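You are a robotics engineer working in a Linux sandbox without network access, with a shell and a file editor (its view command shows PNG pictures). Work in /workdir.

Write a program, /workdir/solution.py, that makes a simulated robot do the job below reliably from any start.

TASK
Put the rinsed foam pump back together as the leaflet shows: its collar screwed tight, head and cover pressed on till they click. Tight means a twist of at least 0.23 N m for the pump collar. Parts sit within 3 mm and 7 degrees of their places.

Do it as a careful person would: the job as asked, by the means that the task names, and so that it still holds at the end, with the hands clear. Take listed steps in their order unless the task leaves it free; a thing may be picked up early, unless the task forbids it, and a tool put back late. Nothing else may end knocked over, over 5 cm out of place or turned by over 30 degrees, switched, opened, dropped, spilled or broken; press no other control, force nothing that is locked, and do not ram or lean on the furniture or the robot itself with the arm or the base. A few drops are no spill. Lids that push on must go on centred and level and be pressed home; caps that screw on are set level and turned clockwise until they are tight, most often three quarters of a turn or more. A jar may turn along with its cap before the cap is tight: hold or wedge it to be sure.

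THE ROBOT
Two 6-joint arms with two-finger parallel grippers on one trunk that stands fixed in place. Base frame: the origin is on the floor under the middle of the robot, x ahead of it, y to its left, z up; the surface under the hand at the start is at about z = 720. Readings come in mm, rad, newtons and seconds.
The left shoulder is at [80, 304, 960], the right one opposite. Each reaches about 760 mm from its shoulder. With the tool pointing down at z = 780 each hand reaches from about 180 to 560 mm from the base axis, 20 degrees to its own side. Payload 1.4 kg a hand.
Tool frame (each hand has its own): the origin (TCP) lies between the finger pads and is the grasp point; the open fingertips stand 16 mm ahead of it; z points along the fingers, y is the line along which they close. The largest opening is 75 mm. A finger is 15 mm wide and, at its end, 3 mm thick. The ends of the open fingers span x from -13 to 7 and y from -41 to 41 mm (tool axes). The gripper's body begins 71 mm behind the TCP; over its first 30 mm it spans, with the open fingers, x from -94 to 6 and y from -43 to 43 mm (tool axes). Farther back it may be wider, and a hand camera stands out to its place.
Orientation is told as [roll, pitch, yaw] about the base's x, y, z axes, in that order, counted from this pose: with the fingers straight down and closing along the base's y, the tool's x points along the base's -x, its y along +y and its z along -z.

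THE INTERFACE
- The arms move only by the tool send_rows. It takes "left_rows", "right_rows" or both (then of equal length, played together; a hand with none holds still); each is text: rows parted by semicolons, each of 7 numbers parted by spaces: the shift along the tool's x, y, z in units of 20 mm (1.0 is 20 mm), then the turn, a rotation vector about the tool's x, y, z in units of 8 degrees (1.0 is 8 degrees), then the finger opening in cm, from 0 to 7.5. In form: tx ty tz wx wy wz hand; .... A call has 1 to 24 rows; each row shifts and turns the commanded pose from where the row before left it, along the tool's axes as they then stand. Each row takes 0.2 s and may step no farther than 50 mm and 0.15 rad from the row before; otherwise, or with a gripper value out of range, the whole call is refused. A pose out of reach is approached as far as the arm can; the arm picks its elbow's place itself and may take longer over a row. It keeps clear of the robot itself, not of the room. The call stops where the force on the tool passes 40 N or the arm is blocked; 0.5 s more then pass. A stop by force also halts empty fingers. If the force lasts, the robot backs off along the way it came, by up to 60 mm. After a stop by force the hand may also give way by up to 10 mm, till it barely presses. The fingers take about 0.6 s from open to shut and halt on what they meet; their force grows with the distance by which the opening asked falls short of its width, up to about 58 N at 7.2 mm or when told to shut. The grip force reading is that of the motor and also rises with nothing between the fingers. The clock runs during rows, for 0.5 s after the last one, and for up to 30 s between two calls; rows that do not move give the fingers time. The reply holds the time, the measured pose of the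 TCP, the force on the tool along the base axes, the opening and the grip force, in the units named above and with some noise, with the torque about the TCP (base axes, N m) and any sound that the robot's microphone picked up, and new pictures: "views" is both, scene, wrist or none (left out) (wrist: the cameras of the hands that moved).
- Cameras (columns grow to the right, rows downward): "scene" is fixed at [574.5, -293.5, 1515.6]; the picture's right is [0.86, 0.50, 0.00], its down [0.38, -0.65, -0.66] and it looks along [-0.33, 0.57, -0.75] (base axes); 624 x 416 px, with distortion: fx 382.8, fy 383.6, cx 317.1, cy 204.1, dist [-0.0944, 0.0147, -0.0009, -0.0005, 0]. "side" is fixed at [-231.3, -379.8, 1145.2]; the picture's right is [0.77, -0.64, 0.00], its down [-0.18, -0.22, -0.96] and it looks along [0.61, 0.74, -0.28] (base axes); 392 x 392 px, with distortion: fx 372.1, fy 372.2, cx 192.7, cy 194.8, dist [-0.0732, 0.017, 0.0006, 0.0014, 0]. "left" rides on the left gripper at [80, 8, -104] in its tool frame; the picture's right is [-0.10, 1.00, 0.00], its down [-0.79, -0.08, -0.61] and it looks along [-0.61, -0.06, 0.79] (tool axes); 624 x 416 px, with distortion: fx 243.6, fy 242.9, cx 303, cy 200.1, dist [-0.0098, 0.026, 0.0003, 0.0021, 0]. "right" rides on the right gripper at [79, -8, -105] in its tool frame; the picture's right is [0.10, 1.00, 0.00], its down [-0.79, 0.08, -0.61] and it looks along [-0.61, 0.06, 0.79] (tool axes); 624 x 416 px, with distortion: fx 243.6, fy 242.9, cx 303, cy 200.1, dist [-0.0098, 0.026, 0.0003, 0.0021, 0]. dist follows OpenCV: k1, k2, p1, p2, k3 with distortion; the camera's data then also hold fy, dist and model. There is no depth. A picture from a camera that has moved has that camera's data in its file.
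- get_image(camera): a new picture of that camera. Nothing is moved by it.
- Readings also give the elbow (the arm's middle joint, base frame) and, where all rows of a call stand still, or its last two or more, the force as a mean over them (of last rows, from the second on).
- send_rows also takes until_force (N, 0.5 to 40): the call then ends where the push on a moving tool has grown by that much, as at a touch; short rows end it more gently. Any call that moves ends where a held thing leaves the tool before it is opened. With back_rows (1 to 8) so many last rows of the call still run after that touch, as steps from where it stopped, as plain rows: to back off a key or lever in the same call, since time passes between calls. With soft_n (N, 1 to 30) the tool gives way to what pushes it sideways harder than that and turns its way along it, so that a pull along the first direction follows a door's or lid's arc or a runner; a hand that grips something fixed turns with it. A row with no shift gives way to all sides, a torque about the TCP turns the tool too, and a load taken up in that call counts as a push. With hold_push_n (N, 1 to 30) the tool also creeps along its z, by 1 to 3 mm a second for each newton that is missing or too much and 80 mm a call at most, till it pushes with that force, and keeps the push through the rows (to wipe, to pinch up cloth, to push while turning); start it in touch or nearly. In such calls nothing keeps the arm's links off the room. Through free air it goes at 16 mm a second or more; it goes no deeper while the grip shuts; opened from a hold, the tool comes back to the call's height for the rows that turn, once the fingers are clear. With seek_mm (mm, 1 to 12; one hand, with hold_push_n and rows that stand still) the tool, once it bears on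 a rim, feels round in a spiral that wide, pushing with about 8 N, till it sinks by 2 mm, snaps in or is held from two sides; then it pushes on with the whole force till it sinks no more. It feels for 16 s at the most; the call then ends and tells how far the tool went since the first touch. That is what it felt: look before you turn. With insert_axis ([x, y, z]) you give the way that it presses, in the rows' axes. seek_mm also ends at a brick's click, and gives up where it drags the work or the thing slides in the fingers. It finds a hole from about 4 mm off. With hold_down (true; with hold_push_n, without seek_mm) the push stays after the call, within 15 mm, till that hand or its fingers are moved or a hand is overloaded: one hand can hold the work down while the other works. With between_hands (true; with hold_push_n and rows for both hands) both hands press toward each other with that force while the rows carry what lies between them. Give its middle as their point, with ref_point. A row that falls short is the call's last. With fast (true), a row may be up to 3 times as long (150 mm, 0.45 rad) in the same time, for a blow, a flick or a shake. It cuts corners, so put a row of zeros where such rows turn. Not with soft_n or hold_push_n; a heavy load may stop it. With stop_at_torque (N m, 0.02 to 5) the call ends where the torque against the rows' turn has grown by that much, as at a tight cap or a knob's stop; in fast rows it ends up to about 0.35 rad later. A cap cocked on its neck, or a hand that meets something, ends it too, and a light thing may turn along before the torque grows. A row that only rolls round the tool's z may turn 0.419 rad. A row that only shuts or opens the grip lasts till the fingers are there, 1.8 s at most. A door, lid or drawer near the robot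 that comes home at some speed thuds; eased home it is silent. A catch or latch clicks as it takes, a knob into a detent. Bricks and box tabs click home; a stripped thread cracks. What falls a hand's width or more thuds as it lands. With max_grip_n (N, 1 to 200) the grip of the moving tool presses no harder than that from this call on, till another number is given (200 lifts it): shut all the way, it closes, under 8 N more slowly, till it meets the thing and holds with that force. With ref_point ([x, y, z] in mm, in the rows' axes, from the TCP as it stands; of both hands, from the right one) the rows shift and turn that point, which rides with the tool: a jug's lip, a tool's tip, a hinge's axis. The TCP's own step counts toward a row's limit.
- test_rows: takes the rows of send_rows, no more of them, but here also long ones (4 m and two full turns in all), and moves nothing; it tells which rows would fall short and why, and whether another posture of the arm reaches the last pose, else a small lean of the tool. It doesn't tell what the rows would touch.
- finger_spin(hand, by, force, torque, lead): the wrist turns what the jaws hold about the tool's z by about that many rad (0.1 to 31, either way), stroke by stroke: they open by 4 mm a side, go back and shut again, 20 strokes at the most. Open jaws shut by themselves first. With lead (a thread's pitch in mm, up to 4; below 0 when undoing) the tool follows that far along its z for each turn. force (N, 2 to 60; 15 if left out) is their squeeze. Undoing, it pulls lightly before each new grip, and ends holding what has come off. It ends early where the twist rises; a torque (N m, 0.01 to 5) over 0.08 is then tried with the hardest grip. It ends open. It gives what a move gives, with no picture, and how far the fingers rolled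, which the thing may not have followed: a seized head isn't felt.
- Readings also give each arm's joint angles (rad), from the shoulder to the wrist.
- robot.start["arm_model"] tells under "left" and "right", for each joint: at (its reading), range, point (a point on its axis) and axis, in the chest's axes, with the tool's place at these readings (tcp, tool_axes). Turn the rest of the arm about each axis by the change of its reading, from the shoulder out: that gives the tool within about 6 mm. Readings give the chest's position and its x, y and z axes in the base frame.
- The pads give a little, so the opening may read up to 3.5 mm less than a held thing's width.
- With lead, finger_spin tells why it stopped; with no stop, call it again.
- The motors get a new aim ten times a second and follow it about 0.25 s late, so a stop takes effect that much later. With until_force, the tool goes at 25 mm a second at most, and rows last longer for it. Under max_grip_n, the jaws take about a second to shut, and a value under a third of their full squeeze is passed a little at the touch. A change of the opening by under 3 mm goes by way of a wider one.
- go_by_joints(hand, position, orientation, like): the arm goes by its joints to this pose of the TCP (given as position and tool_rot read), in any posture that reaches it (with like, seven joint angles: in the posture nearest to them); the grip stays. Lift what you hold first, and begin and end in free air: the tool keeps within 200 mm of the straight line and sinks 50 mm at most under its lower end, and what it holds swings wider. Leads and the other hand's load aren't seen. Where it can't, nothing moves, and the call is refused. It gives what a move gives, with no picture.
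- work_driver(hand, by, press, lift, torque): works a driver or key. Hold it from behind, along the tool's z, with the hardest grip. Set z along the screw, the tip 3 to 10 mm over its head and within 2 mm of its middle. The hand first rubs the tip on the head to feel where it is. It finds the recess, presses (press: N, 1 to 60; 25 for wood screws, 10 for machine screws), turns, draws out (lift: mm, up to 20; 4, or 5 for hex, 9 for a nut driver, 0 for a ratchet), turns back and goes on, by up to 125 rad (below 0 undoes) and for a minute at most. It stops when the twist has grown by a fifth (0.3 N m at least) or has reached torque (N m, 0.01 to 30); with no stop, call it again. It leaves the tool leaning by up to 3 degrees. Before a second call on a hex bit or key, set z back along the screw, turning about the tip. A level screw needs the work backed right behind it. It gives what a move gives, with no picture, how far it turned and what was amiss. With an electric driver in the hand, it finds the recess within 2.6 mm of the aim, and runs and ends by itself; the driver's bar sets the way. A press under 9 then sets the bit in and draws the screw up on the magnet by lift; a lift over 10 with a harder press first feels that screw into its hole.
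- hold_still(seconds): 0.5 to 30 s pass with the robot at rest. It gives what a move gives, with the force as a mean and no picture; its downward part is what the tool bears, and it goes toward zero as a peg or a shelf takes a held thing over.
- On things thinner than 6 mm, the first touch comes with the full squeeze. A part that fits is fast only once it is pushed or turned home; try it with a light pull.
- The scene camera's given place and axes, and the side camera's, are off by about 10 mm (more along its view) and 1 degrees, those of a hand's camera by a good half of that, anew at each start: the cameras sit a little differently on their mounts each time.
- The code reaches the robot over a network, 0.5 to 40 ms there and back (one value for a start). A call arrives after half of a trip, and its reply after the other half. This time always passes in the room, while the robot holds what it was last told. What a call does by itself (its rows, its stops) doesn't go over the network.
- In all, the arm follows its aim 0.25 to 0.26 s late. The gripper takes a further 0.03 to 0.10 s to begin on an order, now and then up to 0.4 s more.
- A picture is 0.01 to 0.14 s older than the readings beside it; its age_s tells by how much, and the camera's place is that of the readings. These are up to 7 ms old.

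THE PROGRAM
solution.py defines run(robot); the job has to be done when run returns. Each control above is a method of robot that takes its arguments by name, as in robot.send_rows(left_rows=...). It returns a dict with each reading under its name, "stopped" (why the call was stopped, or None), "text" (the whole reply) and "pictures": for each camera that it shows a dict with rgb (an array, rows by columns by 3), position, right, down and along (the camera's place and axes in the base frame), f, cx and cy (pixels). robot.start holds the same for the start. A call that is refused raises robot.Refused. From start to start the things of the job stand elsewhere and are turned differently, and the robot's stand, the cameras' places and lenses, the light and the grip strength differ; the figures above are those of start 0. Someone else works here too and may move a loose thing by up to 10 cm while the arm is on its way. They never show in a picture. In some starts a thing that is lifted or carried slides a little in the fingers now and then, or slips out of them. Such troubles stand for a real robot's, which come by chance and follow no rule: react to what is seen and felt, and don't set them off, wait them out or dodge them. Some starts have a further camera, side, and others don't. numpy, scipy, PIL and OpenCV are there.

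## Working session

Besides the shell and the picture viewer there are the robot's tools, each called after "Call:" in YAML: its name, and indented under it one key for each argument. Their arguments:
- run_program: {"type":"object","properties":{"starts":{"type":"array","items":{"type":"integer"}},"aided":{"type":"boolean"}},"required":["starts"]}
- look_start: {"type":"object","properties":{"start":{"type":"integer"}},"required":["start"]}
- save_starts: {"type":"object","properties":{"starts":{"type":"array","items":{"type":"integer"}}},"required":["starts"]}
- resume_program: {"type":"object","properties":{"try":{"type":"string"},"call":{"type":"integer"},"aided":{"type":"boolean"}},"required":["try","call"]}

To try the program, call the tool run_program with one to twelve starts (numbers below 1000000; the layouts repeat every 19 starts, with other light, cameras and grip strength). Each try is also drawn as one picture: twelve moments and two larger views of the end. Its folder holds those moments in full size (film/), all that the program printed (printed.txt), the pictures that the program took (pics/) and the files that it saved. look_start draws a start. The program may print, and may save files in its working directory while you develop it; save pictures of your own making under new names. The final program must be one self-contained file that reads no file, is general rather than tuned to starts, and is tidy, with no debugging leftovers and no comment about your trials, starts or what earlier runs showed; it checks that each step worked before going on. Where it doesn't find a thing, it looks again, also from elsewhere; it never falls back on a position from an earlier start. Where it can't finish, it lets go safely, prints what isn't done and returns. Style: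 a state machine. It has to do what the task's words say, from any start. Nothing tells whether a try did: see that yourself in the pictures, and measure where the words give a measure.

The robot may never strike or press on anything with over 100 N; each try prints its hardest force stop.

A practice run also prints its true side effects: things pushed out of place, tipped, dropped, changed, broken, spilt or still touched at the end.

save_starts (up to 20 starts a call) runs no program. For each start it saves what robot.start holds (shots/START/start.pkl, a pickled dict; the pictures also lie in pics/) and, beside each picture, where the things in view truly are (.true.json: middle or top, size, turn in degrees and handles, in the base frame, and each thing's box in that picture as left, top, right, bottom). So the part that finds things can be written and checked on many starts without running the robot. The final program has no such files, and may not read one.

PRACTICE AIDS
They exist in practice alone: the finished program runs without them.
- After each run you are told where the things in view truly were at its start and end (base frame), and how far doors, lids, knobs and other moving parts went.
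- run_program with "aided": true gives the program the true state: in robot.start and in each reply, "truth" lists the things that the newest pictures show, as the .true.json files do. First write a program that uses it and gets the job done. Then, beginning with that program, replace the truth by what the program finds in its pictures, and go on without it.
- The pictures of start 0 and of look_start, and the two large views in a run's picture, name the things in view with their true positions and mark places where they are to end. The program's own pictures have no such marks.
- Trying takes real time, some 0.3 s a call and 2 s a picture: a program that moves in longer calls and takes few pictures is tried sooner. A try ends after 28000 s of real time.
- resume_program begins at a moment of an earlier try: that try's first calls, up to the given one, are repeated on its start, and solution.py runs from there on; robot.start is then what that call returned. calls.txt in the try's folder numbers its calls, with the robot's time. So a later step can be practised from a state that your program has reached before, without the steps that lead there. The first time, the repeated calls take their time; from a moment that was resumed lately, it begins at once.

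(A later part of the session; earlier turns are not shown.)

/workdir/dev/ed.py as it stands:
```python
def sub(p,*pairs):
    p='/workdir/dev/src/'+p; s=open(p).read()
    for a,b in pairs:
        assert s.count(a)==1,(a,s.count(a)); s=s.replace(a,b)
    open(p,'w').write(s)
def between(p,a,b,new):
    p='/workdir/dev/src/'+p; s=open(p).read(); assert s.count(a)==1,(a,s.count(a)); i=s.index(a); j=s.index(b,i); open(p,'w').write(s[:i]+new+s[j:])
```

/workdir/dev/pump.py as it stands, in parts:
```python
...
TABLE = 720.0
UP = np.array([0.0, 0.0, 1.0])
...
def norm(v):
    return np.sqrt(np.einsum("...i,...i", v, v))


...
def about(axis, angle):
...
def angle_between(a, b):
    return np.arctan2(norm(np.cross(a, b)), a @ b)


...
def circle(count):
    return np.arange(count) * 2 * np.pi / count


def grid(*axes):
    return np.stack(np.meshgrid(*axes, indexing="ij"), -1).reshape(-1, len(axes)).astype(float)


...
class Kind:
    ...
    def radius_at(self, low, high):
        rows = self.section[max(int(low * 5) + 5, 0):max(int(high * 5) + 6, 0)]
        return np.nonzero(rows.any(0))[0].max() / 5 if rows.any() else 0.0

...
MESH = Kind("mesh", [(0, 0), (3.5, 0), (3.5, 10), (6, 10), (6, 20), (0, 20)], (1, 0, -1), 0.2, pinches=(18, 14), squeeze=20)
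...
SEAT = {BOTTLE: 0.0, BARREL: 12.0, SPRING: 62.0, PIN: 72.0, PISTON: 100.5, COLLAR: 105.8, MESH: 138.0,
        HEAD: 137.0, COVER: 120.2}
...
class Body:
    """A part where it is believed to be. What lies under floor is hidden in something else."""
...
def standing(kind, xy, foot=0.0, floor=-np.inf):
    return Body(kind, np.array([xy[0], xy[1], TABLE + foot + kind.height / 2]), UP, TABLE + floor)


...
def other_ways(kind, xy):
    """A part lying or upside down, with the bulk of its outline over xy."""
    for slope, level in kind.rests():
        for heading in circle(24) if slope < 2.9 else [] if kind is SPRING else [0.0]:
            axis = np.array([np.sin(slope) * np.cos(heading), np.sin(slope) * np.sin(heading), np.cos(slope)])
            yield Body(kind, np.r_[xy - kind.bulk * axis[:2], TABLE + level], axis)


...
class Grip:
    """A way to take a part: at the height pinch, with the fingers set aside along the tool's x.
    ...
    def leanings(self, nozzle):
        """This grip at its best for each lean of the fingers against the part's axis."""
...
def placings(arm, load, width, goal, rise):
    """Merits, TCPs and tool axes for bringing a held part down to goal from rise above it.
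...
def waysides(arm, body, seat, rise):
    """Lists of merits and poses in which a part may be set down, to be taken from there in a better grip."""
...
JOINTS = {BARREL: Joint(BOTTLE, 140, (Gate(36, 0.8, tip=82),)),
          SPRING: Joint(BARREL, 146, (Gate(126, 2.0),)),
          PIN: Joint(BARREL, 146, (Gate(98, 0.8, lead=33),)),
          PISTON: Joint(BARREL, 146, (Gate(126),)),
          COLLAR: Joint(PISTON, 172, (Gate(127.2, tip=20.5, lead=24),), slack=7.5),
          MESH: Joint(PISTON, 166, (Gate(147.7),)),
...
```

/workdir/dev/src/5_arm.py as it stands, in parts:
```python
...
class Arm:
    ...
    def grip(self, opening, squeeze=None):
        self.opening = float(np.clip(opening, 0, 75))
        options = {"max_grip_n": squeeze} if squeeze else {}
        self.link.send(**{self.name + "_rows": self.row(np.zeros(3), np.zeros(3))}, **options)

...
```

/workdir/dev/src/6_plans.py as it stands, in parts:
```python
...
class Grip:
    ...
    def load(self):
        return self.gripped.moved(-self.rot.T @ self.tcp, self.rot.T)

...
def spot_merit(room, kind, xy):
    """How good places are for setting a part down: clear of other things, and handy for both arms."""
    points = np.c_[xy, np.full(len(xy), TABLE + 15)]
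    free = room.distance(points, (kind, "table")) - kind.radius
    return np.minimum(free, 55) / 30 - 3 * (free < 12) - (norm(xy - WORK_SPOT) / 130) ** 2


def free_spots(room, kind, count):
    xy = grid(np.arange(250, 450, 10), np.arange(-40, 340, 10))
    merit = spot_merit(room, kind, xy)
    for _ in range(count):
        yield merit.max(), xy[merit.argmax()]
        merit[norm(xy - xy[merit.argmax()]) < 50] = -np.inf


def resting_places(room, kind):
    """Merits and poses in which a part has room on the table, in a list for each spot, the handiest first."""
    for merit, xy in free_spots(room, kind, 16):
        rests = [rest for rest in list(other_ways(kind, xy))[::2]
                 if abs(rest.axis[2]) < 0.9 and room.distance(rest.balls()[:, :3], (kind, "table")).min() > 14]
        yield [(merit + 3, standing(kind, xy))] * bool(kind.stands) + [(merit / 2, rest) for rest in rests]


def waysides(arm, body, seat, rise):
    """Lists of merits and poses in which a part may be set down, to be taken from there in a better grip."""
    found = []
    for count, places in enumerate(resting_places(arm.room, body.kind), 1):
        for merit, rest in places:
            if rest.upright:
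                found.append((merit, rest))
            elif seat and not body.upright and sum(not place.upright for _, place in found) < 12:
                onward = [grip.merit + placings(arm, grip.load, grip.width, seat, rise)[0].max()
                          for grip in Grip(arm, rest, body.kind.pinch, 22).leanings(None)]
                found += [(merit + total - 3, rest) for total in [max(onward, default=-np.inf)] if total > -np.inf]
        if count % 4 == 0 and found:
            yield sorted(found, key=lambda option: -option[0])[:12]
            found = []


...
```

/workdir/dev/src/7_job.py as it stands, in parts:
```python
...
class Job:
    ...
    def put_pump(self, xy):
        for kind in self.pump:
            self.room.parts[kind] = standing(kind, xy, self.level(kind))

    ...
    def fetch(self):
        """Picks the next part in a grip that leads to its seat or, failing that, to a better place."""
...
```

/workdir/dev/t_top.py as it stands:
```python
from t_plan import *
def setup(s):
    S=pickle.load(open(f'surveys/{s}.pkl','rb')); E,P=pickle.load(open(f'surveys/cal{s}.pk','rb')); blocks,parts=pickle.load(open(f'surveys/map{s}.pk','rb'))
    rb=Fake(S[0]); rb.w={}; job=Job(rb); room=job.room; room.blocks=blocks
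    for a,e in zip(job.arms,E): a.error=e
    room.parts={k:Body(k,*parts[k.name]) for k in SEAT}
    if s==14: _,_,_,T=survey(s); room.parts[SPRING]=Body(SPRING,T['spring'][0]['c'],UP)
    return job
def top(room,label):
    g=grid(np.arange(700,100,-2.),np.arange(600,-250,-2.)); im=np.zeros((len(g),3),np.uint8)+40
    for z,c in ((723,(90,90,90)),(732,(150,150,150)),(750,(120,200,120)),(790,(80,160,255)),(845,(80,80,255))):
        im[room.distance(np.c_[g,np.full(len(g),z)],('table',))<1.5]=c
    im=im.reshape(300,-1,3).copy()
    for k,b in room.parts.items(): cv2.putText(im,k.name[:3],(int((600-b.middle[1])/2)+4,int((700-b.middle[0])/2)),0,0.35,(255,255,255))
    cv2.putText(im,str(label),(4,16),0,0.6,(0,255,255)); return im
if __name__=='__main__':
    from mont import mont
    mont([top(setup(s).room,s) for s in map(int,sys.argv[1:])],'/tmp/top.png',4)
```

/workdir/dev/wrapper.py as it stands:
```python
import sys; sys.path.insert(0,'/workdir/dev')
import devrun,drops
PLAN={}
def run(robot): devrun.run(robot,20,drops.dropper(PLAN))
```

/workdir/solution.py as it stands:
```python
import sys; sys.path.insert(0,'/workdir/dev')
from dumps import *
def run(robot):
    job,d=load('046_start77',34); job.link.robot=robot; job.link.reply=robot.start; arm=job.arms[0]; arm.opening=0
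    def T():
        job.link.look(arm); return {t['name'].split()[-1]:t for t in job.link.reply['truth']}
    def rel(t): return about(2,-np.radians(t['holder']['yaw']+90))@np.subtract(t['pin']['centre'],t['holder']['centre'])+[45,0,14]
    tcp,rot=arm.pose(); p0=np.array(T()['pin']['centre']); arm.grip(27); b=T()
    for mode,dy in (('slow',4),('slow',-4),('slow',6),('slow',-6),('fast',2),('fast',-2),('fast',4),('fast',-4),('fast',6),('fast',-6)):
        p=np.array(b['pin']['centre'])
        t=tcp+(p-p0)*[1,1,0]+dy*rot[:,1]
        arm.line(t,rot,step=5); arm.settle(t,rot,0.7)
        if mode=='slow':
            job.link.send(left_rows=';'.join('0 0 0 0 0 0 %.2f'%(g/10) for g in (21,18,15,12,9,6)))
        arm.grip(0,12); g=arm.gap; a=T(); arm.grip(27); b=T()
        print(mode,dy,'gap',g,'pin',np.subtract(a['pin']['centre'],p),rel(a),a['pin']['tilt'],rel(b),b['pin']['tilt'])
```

View /tmp/m.png

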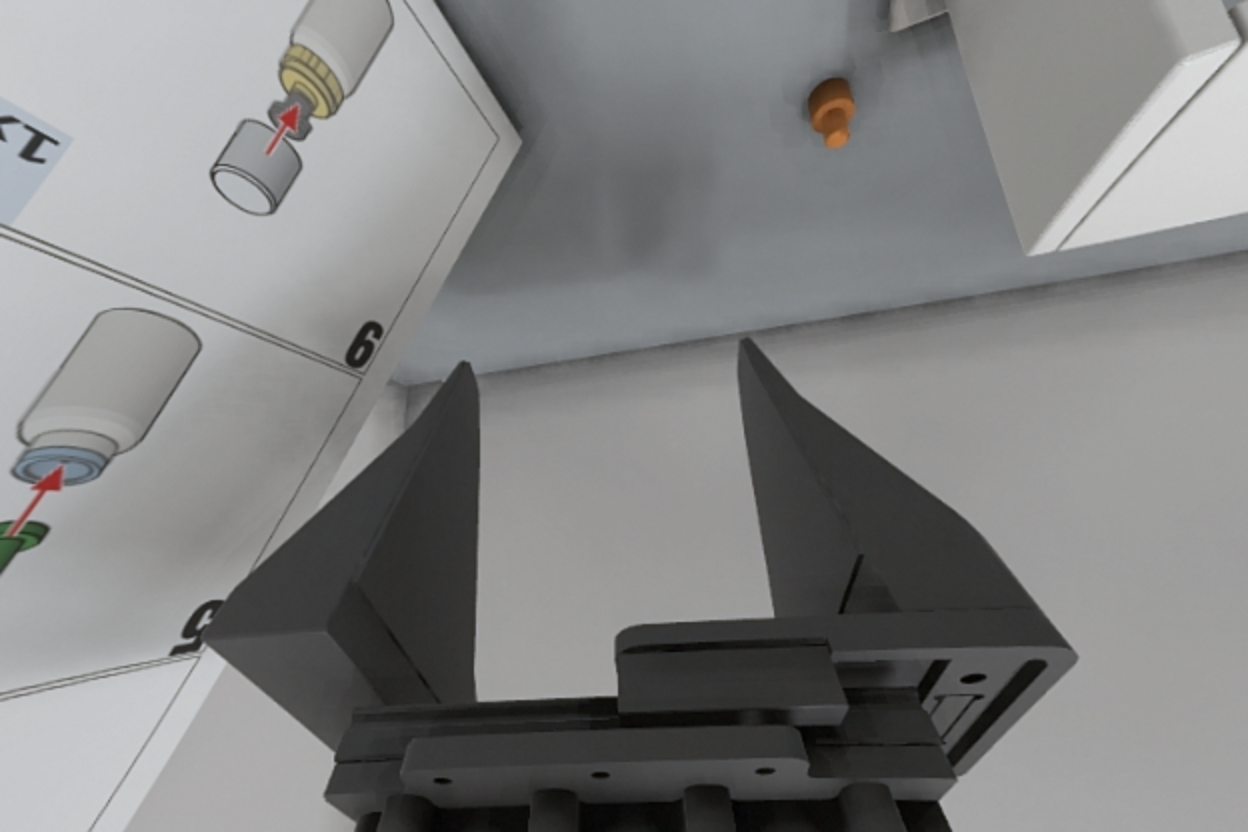

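```bash
cd /workdir/dev; cat > e1.py <<'EOF'
from ed import *
sub('6_plans.py',
('''    """Lists of merits and poses in which a part may be set down, to be taken from there in a better grip."""
    found = []
''','''    """Lists of merits and poses in which a part may be set down, to be taken from there in a better grip.

    One that stands on its head where it cannot be turned over is first moved as it is.
    """
    found, here = [], spot_merit(arm.room, body.kind, body.middle[None, :2])[0]
    as_it_is = [(merit - 7, replace(standing(body.kind, xy), axis=-UP)) for merit, xy in free_spots(arm.room, body.kind, 3)
                if body.axis[2] < -0.9 and merit > here + 0.5]
'''),
('''            yield sorted(found, key=lambda option: -option[0])[:12]
''','''            yield sorted(found, key=lambda option: -option[0])[:12] + as_it_is
'''))
EOF
python3 e1.py; sh build.sh; cat > e2.py <<'EOF'
from dumps import *
import time
job,d=load('046_start41',48); room=job.room
body=Body(MESH,np.array([479.5,361.4,728.5]),-UP)
class Done(Exception): pass
def pick(g): print('grip',g.arm.name,g.pinch,g.play,np.degrees(angle_between(g.rot[:,2],-UP)),job.goal); 
job.pick=pick
for k in range(4):
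    room.parts[MESH]=body; t=time.time(); job.fetch(); print(time.time()-t)
    if job.goal is None: break
    body=job.goal
EOF
python3 e2.py; cat t_mc.py
```

```text
grip left 18 22 8.112661460753037 Body(kind=<pump.Kind object at 0x7fb3876267a0>, middle=array([420., 160., 730.]), axis=array([-0., -0., -1.]), floor=-inf, score=0.0)
11.394185304641724
"""Monte Carlo: can a part be gripped where it may have been moved or have fallen?"""
import os; os.environ['OMP_NUM_THREADS']=os.environ['OPENBLAS_NUM_THREADS']='1'
from t_top import *
for s in map(int,sys.argv[1:]):
    job=setup(s); room=job.room; rng=np.random.default_rng(s); bad=[]; n=0; t0=time.time()
    home=dict(room.parts)
    for kind in (BARREL,SPRING,SPRING,PIN,PISTON,COLLAR,MESH,MESH,HEAD,COVER):
        room.parts={k:b for k,b in home.items() if list(SEAT).index(k)>=list(SEAT).index(kind)}
        spot=next(free_spots(room,BOTTLE,1))[1]; job.pump=list(SEAT)[:list(SEAT).index(kind)]; job.run_down=COLLAR in job.pump; job.put_pump(spot)
        for _ in range(100):
            xy=home[kind].middle[:2]+rng.uniform(55,100)*about(2,rng.uniform(0,7))[:2,0]
            ways=list(other_ways(kind,xy)); lying=kind in (BARREL,PIN) or kind in (MESH,SPRING) and rng.random()<0.7
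            body=ways[rng.integers(len(ways))] if lying else standing(kind,xy)
            if room.distance(body.balls()[:,:3],(kind,'table')).min()>6 and 190<xy[0]<600: break
        room.parts[kind]=body; n+=1
        seat,rise=standing(kind,spot,SEAT[kind]),JOINTS[kind].hover-SEAT[kind]
        m,g,_=best_grip(job.arms,body,[kind.pinch],[(0,seat)],rise)
        if g is None: m,g,_=best_grip(job.arms,body,kind.pinches,waysides(job.arms,body,seat,rise),60)
        if g is None: bad.append('%s %s %s'%(kind.name,body.middle.round(),body.axis))
        elif g.skew: bad.append('(skew %s %s)'%(kind.name,body.middle.round()))
    print(s,n,bad,'t%.0f'%(time.time()-t0),flush=True)Traceback (most recent call last):
  File "/workdir/dev/e2.py", line 9, in <module>
    room.parts[MESH]=body; t=time.time(); job.fetch(); print(time.time()-t)
                                          ~~~~~~~~~^^
  File "/workdir/dev/pump.py", line 1994, in fetch
    self.lose(kind, "cannot be gripped where it seems to be", doubt=False)
    ~~~~~~~~~^^^^^^^^^^^^^^^^^^^^^^^^^^^^^^^^^^^^^^^^^^^^^^^^^^^^^^^^^^^^^
  File "/workdir/dev/pump.py", line 1868, in lose
    self.unchecked |= self.over_pump(self.room.parts[kind])
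    ^^^^^^^^^^^^^^
AttributeError: 'Job' object has no attribute 'unchecked'
```

```bash
cd /workdir/dev; cat > e2.py <<'EOF'
from dumps import *
import time
job,d=load('046_start41',48); room=job.room; arm=job.arms[0]
body=Body(MESH,np.array([420,160,730.]),-UP); room.parts[MESH]=body
seat=standing(MESH,job.spot,SEAT[MESH]); rise=JOINTS[MESH].hover-SEAT[MESH]
goals=next(waysides(arm,body,seat,rise))
for m,g in goals: print(round(m,1),g.middle,g.axis)
for pinch in (18,14,3):
  for play,aside in ((22,0),(11,0),(11,-3),(11,3)):
    gs=Grip(arm,body,pinch,play,aside).leanings(None)
    print(pinch,play,aside,[(round(np.degrees(angle_between(x.rot[:,2],-UP))),float(round(x.merit,1)),float(round(max(placings(arm,x.load,x.width,g,60)[0].max() for _,g in goals),1))) for x in gs])
EOF
python3 e2.py; grep -n "def hand_balls" -A28 src/1_geometry.py
```

```text
0.9 [418.3 158.3 726. ] [0.7 0.7 0. ]
0.7 [419.4 162.3 726. ] [ 0.3 -1.   0. ]
0.6 [418.3 161.7 726. ] [ 0.7 -0.7  0. ]
0.5 [417.7 160.6 726. ] [ 1.  -0.3  0. ]
0.5 [421.7 158.3 726. ] [-0.7  0.7  0. ]
0.5 [417.7 159.4 726. ] [1.  0.3 0. ]
0.3 [420.6 162.3 726. ] [-0.3 -1.   0. ]
0.2 [422.3 159.4 726. ] [-1.   0.3  0. ]
-0.1 [437.7 109.4 726. ] [1.  0.3 0. ]
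-0.2 [419.4 157.7 726. ] [0.3 1.  0. ]
-0.4 [420.6 157.7 726. ] [-0.3  1.   0. ]
-0.8 [422.3 160.6 726. ] [-1.  -0.3  0. ]
18 22 0 [(8, 2.0, -inf), (17, 2.0, -inf), (25, 1.9, -inf), (34, 1.5, -inf), (42, 0.6, -inf), (34, -0.3, -inf), (25, 0.9, -inf), (17, 1.3, -inf), (8, 2.0, -inf)]
18 11 0 [(8, 2.0, -inf), (17, 2.0, -inf), (25, 1.9, -inf), (34, 1.5, -inf), (42, 0.6, -inf), (34, -0.3, -inf), (25, 0.9, -inf), (17, 1.3, -inf), (8, 2.0, -inf)]
18 11 -3 [(8, 2.0, -inf), (17, 1.9, -inf), (25, 1.9, -inf), (34, 1.5, -inf), (42, 0.9, -inf), (34, -0.5, -inf), (25, 0.9, -inf), (17, 1.3, -inf), (8, 2.0, -inf)]
18 11 3 [(8, 2.0, -inf), (17, 2.0, -inf), (25, 1.9, -inf), (34, 1.6, -inf), (42, 0.1, -inf), (34, -0.0, -inf), (25, 0.9, -inf), (17, 1.3, -inf), (8, 2.0, -inf)]
14 22 0 [(8, 2.0, -inf), (17, 2.0, -inf), (25, 1.9, -inf), (34, 1.5, -inf), (42, 0.6, -inf), (34, -0.3, -inf), (25, 0.9, -inf), (17, 1.3, -inf), (8, 2.0, -inf)]
14 11 0 [(8, 2.0, -inf), (17, 2.0, -inf), (25, 1.9, -inf), (34, 1.5, -inf), (42, 0.6, -inf), (34, -0.3, -inf), (25, 0.9, -inf), (17, 1.3, -inf), (8, 2.0, -inf)]
14 11 -3 [(8, 2.0, -inf), (17, 1.9, -inf), (25, 1.9, -inf), (34, 1.5, -inf), (42, 0.9, -inf), (34, -0.5, -inf), (25, 0.9, -inf), (17, 1.3, -inf), (8, 2.0, -inf)]
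14 11 3 [(8, 2.0, -inf), (17, 2.0, -inf), (25, 1.9, -inf), (34, 1.6, -inf), (42, 0.1, -inf), (34, -0.0, -inf), (25, 0.9, -inf), (17, 1.3, -inf), (8, 2.0, -inf)]
3 22 0 [(8, 2.0, -inf), (17, 2.0, -inf), (25, 1.9, -inf), (17, 1.4, -inf), (8, 2.0, -inf)]
3 11 0 [(8, 2.0, -inf), (17, 2.0, -inf), (25, 1.9, -inf), (17, 1.4, -inf), (8, 2.0, -inf)]
3 11 -3 [(8, 2.0, -inf), (17, 1.9, -inf), (25, 1.9, -inf), (34, 1.7, -inf), (42, 1.1, -inf), (25, 0.8, -inf), (17, 1.5, -inf), (8, 2.0, -inf)]
3 11 3 [(8, 2.0, -inf), (17, 2.0, -inf), (25, 1.9, -inf), (34, 0.1, -inf), (25, 0.9, -inf), (17, 1.4, -inf), (8, 2.0, -inf)]
164:def hand_balls(gap):
165-    """Groups of balls in tool axes: two fingers, the palm, the camera."""
166-    finger = FINGER_BALLS + [0, gap / 2, 0, 0]
167-    return [finger, finger * [1, -1, 1, 1], PALM_BALLS, CAMERA_BALLS]
168-
169-
170-def link_balls(chain):
171-    """Balls along the upper arm, the forearm and the wrist, with the wrist's motor."""
172-    elbow, knuckle, wrist = chain[..., 1, :], chain[..., 2, :], chain[..., 3, :]
173-    along = unit(knuckle - elbow)
174-    level = unit((knuckle - chain[..., 0, :]) * [1, 1, 0])
175-    side = np.cross(UP, level)
176-    back = np.cross(along, side)
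177-    motor = np.cross(unit(wrist - knuckle), side)
178-    centres = [chain[..., 0, :] * (1 - f) + elbow * f for f in (0.5, 0.75, 1)]
179-    centres += [elbow * (1 - f) + knuckle * f + back * 50 * (1 - f) for f in (0.15, 0.35, 0.55, 0.78, 1)]
180-    centres += [wrist, wrist + motor * 58]
181-    centres = np.stack(centres, -2)
182-    return np.concatenate([centres, np.full(centres.shape[:-1] + (1,), 44.0)], -1)
183-
184-
185-def carried(balls, tcp, rot):
186-    """Balls in tool axes, placed at one pose or at many."""
187-    centres = tcp[..., None, :] + balls[:, :3] @ np.swapaxes(rot, -1, -2)
188-    return np.concatenate([centres, np.broadcast_to(balls[:, 3:], centres.shape[:-1] + (1,))], -1)
189-
190-
```

```bash
cd /workdir/dev; grep -l "held thing left" ../runs/0[2-4]*/log.txt | while read f; do echo $f $(grep -A1 "held thing left" $f | grep setback | awk '{print $3}' | tr '\n' ' ') $(grep -m1 DROPS $f); done; ls -d ../runs/0[2-4]*_start* | wc -l; cat > t_flip.py <<'EOF'
"""From every way of resting: how many moves till the part can be inserted?"""
import os; os.environ['OMP_NUM_THREADS']=os.environ['OPENBLAS_NUM_THREADS']='1'
from t_top import *
job=setup(int(sys.argv[1])); room=job.room; home=dict(room.parts); job.unchecked=False
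for kind in [k for k in SEAT if k.name in sys.argv[2:] or len(sys.argv)==2]:
    room.parts={k:b for k,b in home.items() if list(SEAT).index(k)>list(SEAT).index(kind)}
    spot=next(free_spots(room,BOTTLE,1))[1]; job.pump=list(SEAT)[:list(SEAT).index(kind)]; job.run_down=COLLAR in job.pump; job.put_pump(spot)
    xy=next(free_spots(room,kind,1))[1]
    for body in {round(b.axis[2],2):b for b in other_ways(kind,xy)}.values():
        out=[]; t=time.time(); job.pick=lambda g: out.append('%s%d lean%.0f'%(g.arm.name[0],g.pinch,np.degrees(angle_between(g.rot[:,2],-UP)))); first=body
        try:
            for k in range(5):
                room.parts[kind]=body; job.fetch()
                if job.goal is None or kind is BOTTLE and job.goal.upright: out.append('OK'); break
                body=job.goal; out.append('-> %.2f'%body.axis[2])
                body=min([standing(kind,body.middle),*other_ways(kind,body.middle[:2])],key=lambda b:norm(b.axis-body.axis))
        except Setback as e: out.append('FAIL')
        print(kind.name,'%.2f'%first.axis[2],*out,'t%.0f'%(time.time()-t),flush=True)
EOF
python3 t_flip.py 3
```

```text
../runs/038_start6/log.txt collar
../runs/043_start63/log.txt barrel DROPS 63 []
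../runs/046_start45/log.txt bottle DROPS 45 ['pump']
../runs/046_start77/log.txt barrel barrel pin pin pin pin pin pin pin DROPS 77 ['askew-collar', 'askew-head']
107
bottle -1.00 FAIL t33
bottle 0.00 l75 lean21 OK t1
barrel -1.00 r60 lean51 -> 0.12 l110 lean14 OK t27
barrel 0.12 l110 lean11 OK t1
spring 0.00 l18 lean4 -> 0.00 l32 lean13 OK t11
pin 0.11 l42 lean11 -> 0.11 l42 lean24 OK t8
piston -1.00 r38 lean34 -> -0.19 l38 lean34 OK t13
piston -0.19 l24 lean2 -> -0.19 l38 lean34 OK t16
collar -1.00 l9 lean51 -> -0.24 l9 lean45 OK t19
collar -0.24 l9 lean1 -> 0.00 l9 lean21 OK t12
collar 0.00 l9 lean4 -> 0.00 l9 lean21 OK t12
mesh -1.00 FAIL t71
mesh 0.00 l18 lean13 OK t1
head -1.00 FAIL t44
head 0.28 l23 lean5 OK t0
cover -1.00 r33 lean34 -> 0.00 l33 lean30 OK t23
cover 0.00 l33 lean13 OK t0
```

```bash
cd /workdir/dev; grep -n "def waysides" -A24 src/6_plans.py; sed -n 1,60p src/1_geometry.py
```

```text
182:def waysides(arm, body, seat, rise):
183-    """Lists of merits and poses in which a part may be set down, to be taken from there in a better grip.
184-
185-    One that stands on its head where it cannot be turned over is first moved as it is.
186-    """
187-    found, here = [], spot_merit(arm.room, body.kind, body.middle[None, :2])[0]
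188-    as_it_is = [(merit - 7, replace(standing(body.kind, xy), axis=-UP)) for merit, xy in free_spots(arm.room, body.kind, 3)
189-                if body.axis[2] < -0.9 and merit > here + 0.5]
190-    for count, places in enumerate(resting_places(arm.room, body.kind), 1):
191-        for merit, rest in places:
192-            if rest.upright:
193-                found.append((merit, rest))
194-            elif seat and not body.upright and sum(not place.upright for _, place in found) < 12:
195-                onward = [grip.merit + placings(arm, grip.load, grip.width, seat, rise)[0].max()
196-                          for grip in Grip(arm, rest, body.kind.pinch, 22).leanings(None)]
197-                found += [(merit + total - 3, rest) for total in [max(onward, default=-np.inf)] if total > -np.inf]
198-        if count % 4 == 0 and found:
199-            yield sorted(found, key=lambda option: -option[0])[:12] + as_it_is
200-            found = []
201-
202-
203-def viewpoints(arm, target, rises, distances, without=()):
204-    """Merits, TCPs, tool axes and sight lines of poses from which the camera sees target beside the fingers."""
205-    heading, rise, distance, below, aside = grid(circle(24), rises, distances, (0.15, 0.4), (-0.5, 0, 0.5)).T
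206-    sight = np.c_[np.cos(rise) * np.cos(heading), np.cos(rise) * np.sin(heading), -np.sin(rise)]
"""Puts a foam pump back together with two arms.

The hand cameras survey the table; the same pictures calibrate the soft arms. Each part is then
picked, measured in the hand against the pump by both cameras, lowered in, and checked. Lengths are
in mm, angles in rad, and positions in the base frame unless a name says otherwise.
"""
from dataclasses import dataclass, replace
from itertools import islice, product

import cv2
import numpy as np
from scipy.optimize import least_squares
from scipy.sparse.csgraph import dijkstra
from scipy.spatial.distance import cdist
from scipy.spatial.transform import Rotation

TABLE = 720.0
UP = np.array([0.0, 0.0, 1.0])
DOWN = np.diag([-1.0, 1.0, -1.0])


class Setback(Exception):
    """A step did not work out; the state machine looks again and retries."""


# ---------------------------------------------------------------- geometry

def norm(v):
    return np.sqrt(np.einsum("...i,...i", v, v))


def unit(v):
    return v / np.maximum(norm(v), 1e-9)[..., None]


def turn(vector):
    return Rotation.from_rotvec(vector).as_matrix()


def turn_vector(matrix):
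    return Rotation.from_matrix(matrix).as_rotvec()


def about(axis, angle):
    angle = np.asarray(angle, float)
    rot = np.zeros(angle.shape + (3, 3))
    i, j = (axis + 1) % 3, (axis + 2) % 3
    rot[..., axis, axis] = 1
    rot[..., i, i] = rot[..., j, j] = np.cos(angle)
    rot[..., j, i], rot[..., i, j] = np.sin(angle), -np.sin(angle)
    return rot


def facing(yaw, lean=0.0, roll=0.0):
    """Tool axes with the fingers leaning from straight down toward the heading yaw."""
    return about(2, yaw) @ about(1, -np.asarray(lean)) @ about(0, roll) @ DOWN


def frame(axis):
    """Right-handed axes whose z is the given one; y is level, and the base's y where z is about plumb."""
```

```bash
cd /workdir/dev; cat > e1.py <<'EOF'
from ed import *
between('6_plans.py','def waysides(','    for count, places in enumerate(resting_places(arm.room, body.kind), 1):','''def makeshifts(room, body):
    """Merits and poses for a part that stands on its head and cannot be laid down: so far tipped
    that it sinks onto its side when it is let go, or as it is in a handier spot."""
    kind, found = body.kind, []
    tipping = np.arctan2(kind.radius_at(kind.height - 2, kind.height), kind.height / 2 - kind.bulk)
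    for merit, xy in free_spots(room, kind, 3):
        for heading, beyond in grid(circle(6), (0.22, 0.45)):
            axis = about(2, heading) @ about(1, tipping + beyond) @ -UP
            lowest = ((kind.profile - [0, kind.height / 2]) @ [-norm(axis[:2]), axis[2]]).min()
            found.append((merit / 2 + 3 * beyond - 6, Body(kind, np.r_[xy, TABLE - lowest], axis)))
        if merit > spot_merit(room, kind, body.middle[None, :2])[0] + 0.5:
            found.append((merit / 2 - 12, replace(standing(kind, xy), axis=-UP)))
    return found


def waysides(arm, body, seat, rise):
    """Lists of merits and poses in which a part may be set down, to be taken from there in a better grip."""
    found = []
''')
sub('6_plans.py',('''[:12] + as_it_is
            found = []
''','''[:12]
            found = []
        if count == 4 and body.axis[2] < -0.9:
            yield makeshifts(arm.room, body)
'''))
EOF
python3 e1.py; sh build.sh; python3 t_flip.py 3 mesh head bottle & python3 t_flip.py 8 mesh head; wait
```

```text
mesh -1.00 l18 lean42 -> 0.00 l18 lean13 OK t22
mesh 0.00 l18 lean13 -> 0.00 l18 lean21 OK t9
head -1.00 l23 lean42 -> -0.40 l23 lean3 OK t17
head 0.28 l23 lean10 OK t1
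bottle -1.00 l75 lean17 -> -0.73 l75 lean17 -> -0.73 l75 lean17 -> -0.73 l75 lean17 -> -0.73 l75 lean17 -> -0.73 t51
bottle 0.00 l75 lean21 OK t1
mesh -1.00 l18 lean34 -> -0.44 l18 lean21 OK t23
mesh 0.00 l18 lean13 OK t1
head -1.00 l23 lean42 -> -0.18 l23 lean14 OK t26
head 0.28 l23 lean5 OK t0
```

```bash
cd /workdir/dev; cp -r src src_v9; (timeout 500 python3 t_dry2.py 0 4 1 2>&1 | tail -5) ; cp wrapper.py ../solution.py
```

```text
0 ['head->[464. 252.]'] 0 bot:l p75 o22 a0 l0.2 m1.4 SHIFT | at[250.  80.] | at[330. 150.] | cov:l p33 o22 a0 l0.8 m0.8 | N OK calls 349 t34
1 [] 1 bar:l p110 o22 a0 l1.2 m0.7 | at[352. 250.] | at[260. 120.] | OK calls 338 t31
2 ['cover->[259. -44.]'] 2 at[381. 207.] | at[330. 150.] | hea:l p23 o22 a0 l0.3 m0.9 | N OK calls 344 t33
3 [] 3 bot:l p111 o22 a0 l0.1 m1.9 SHIFT | at[250. 120.] | at[320.  80.] | N OK calls 348 t37
```

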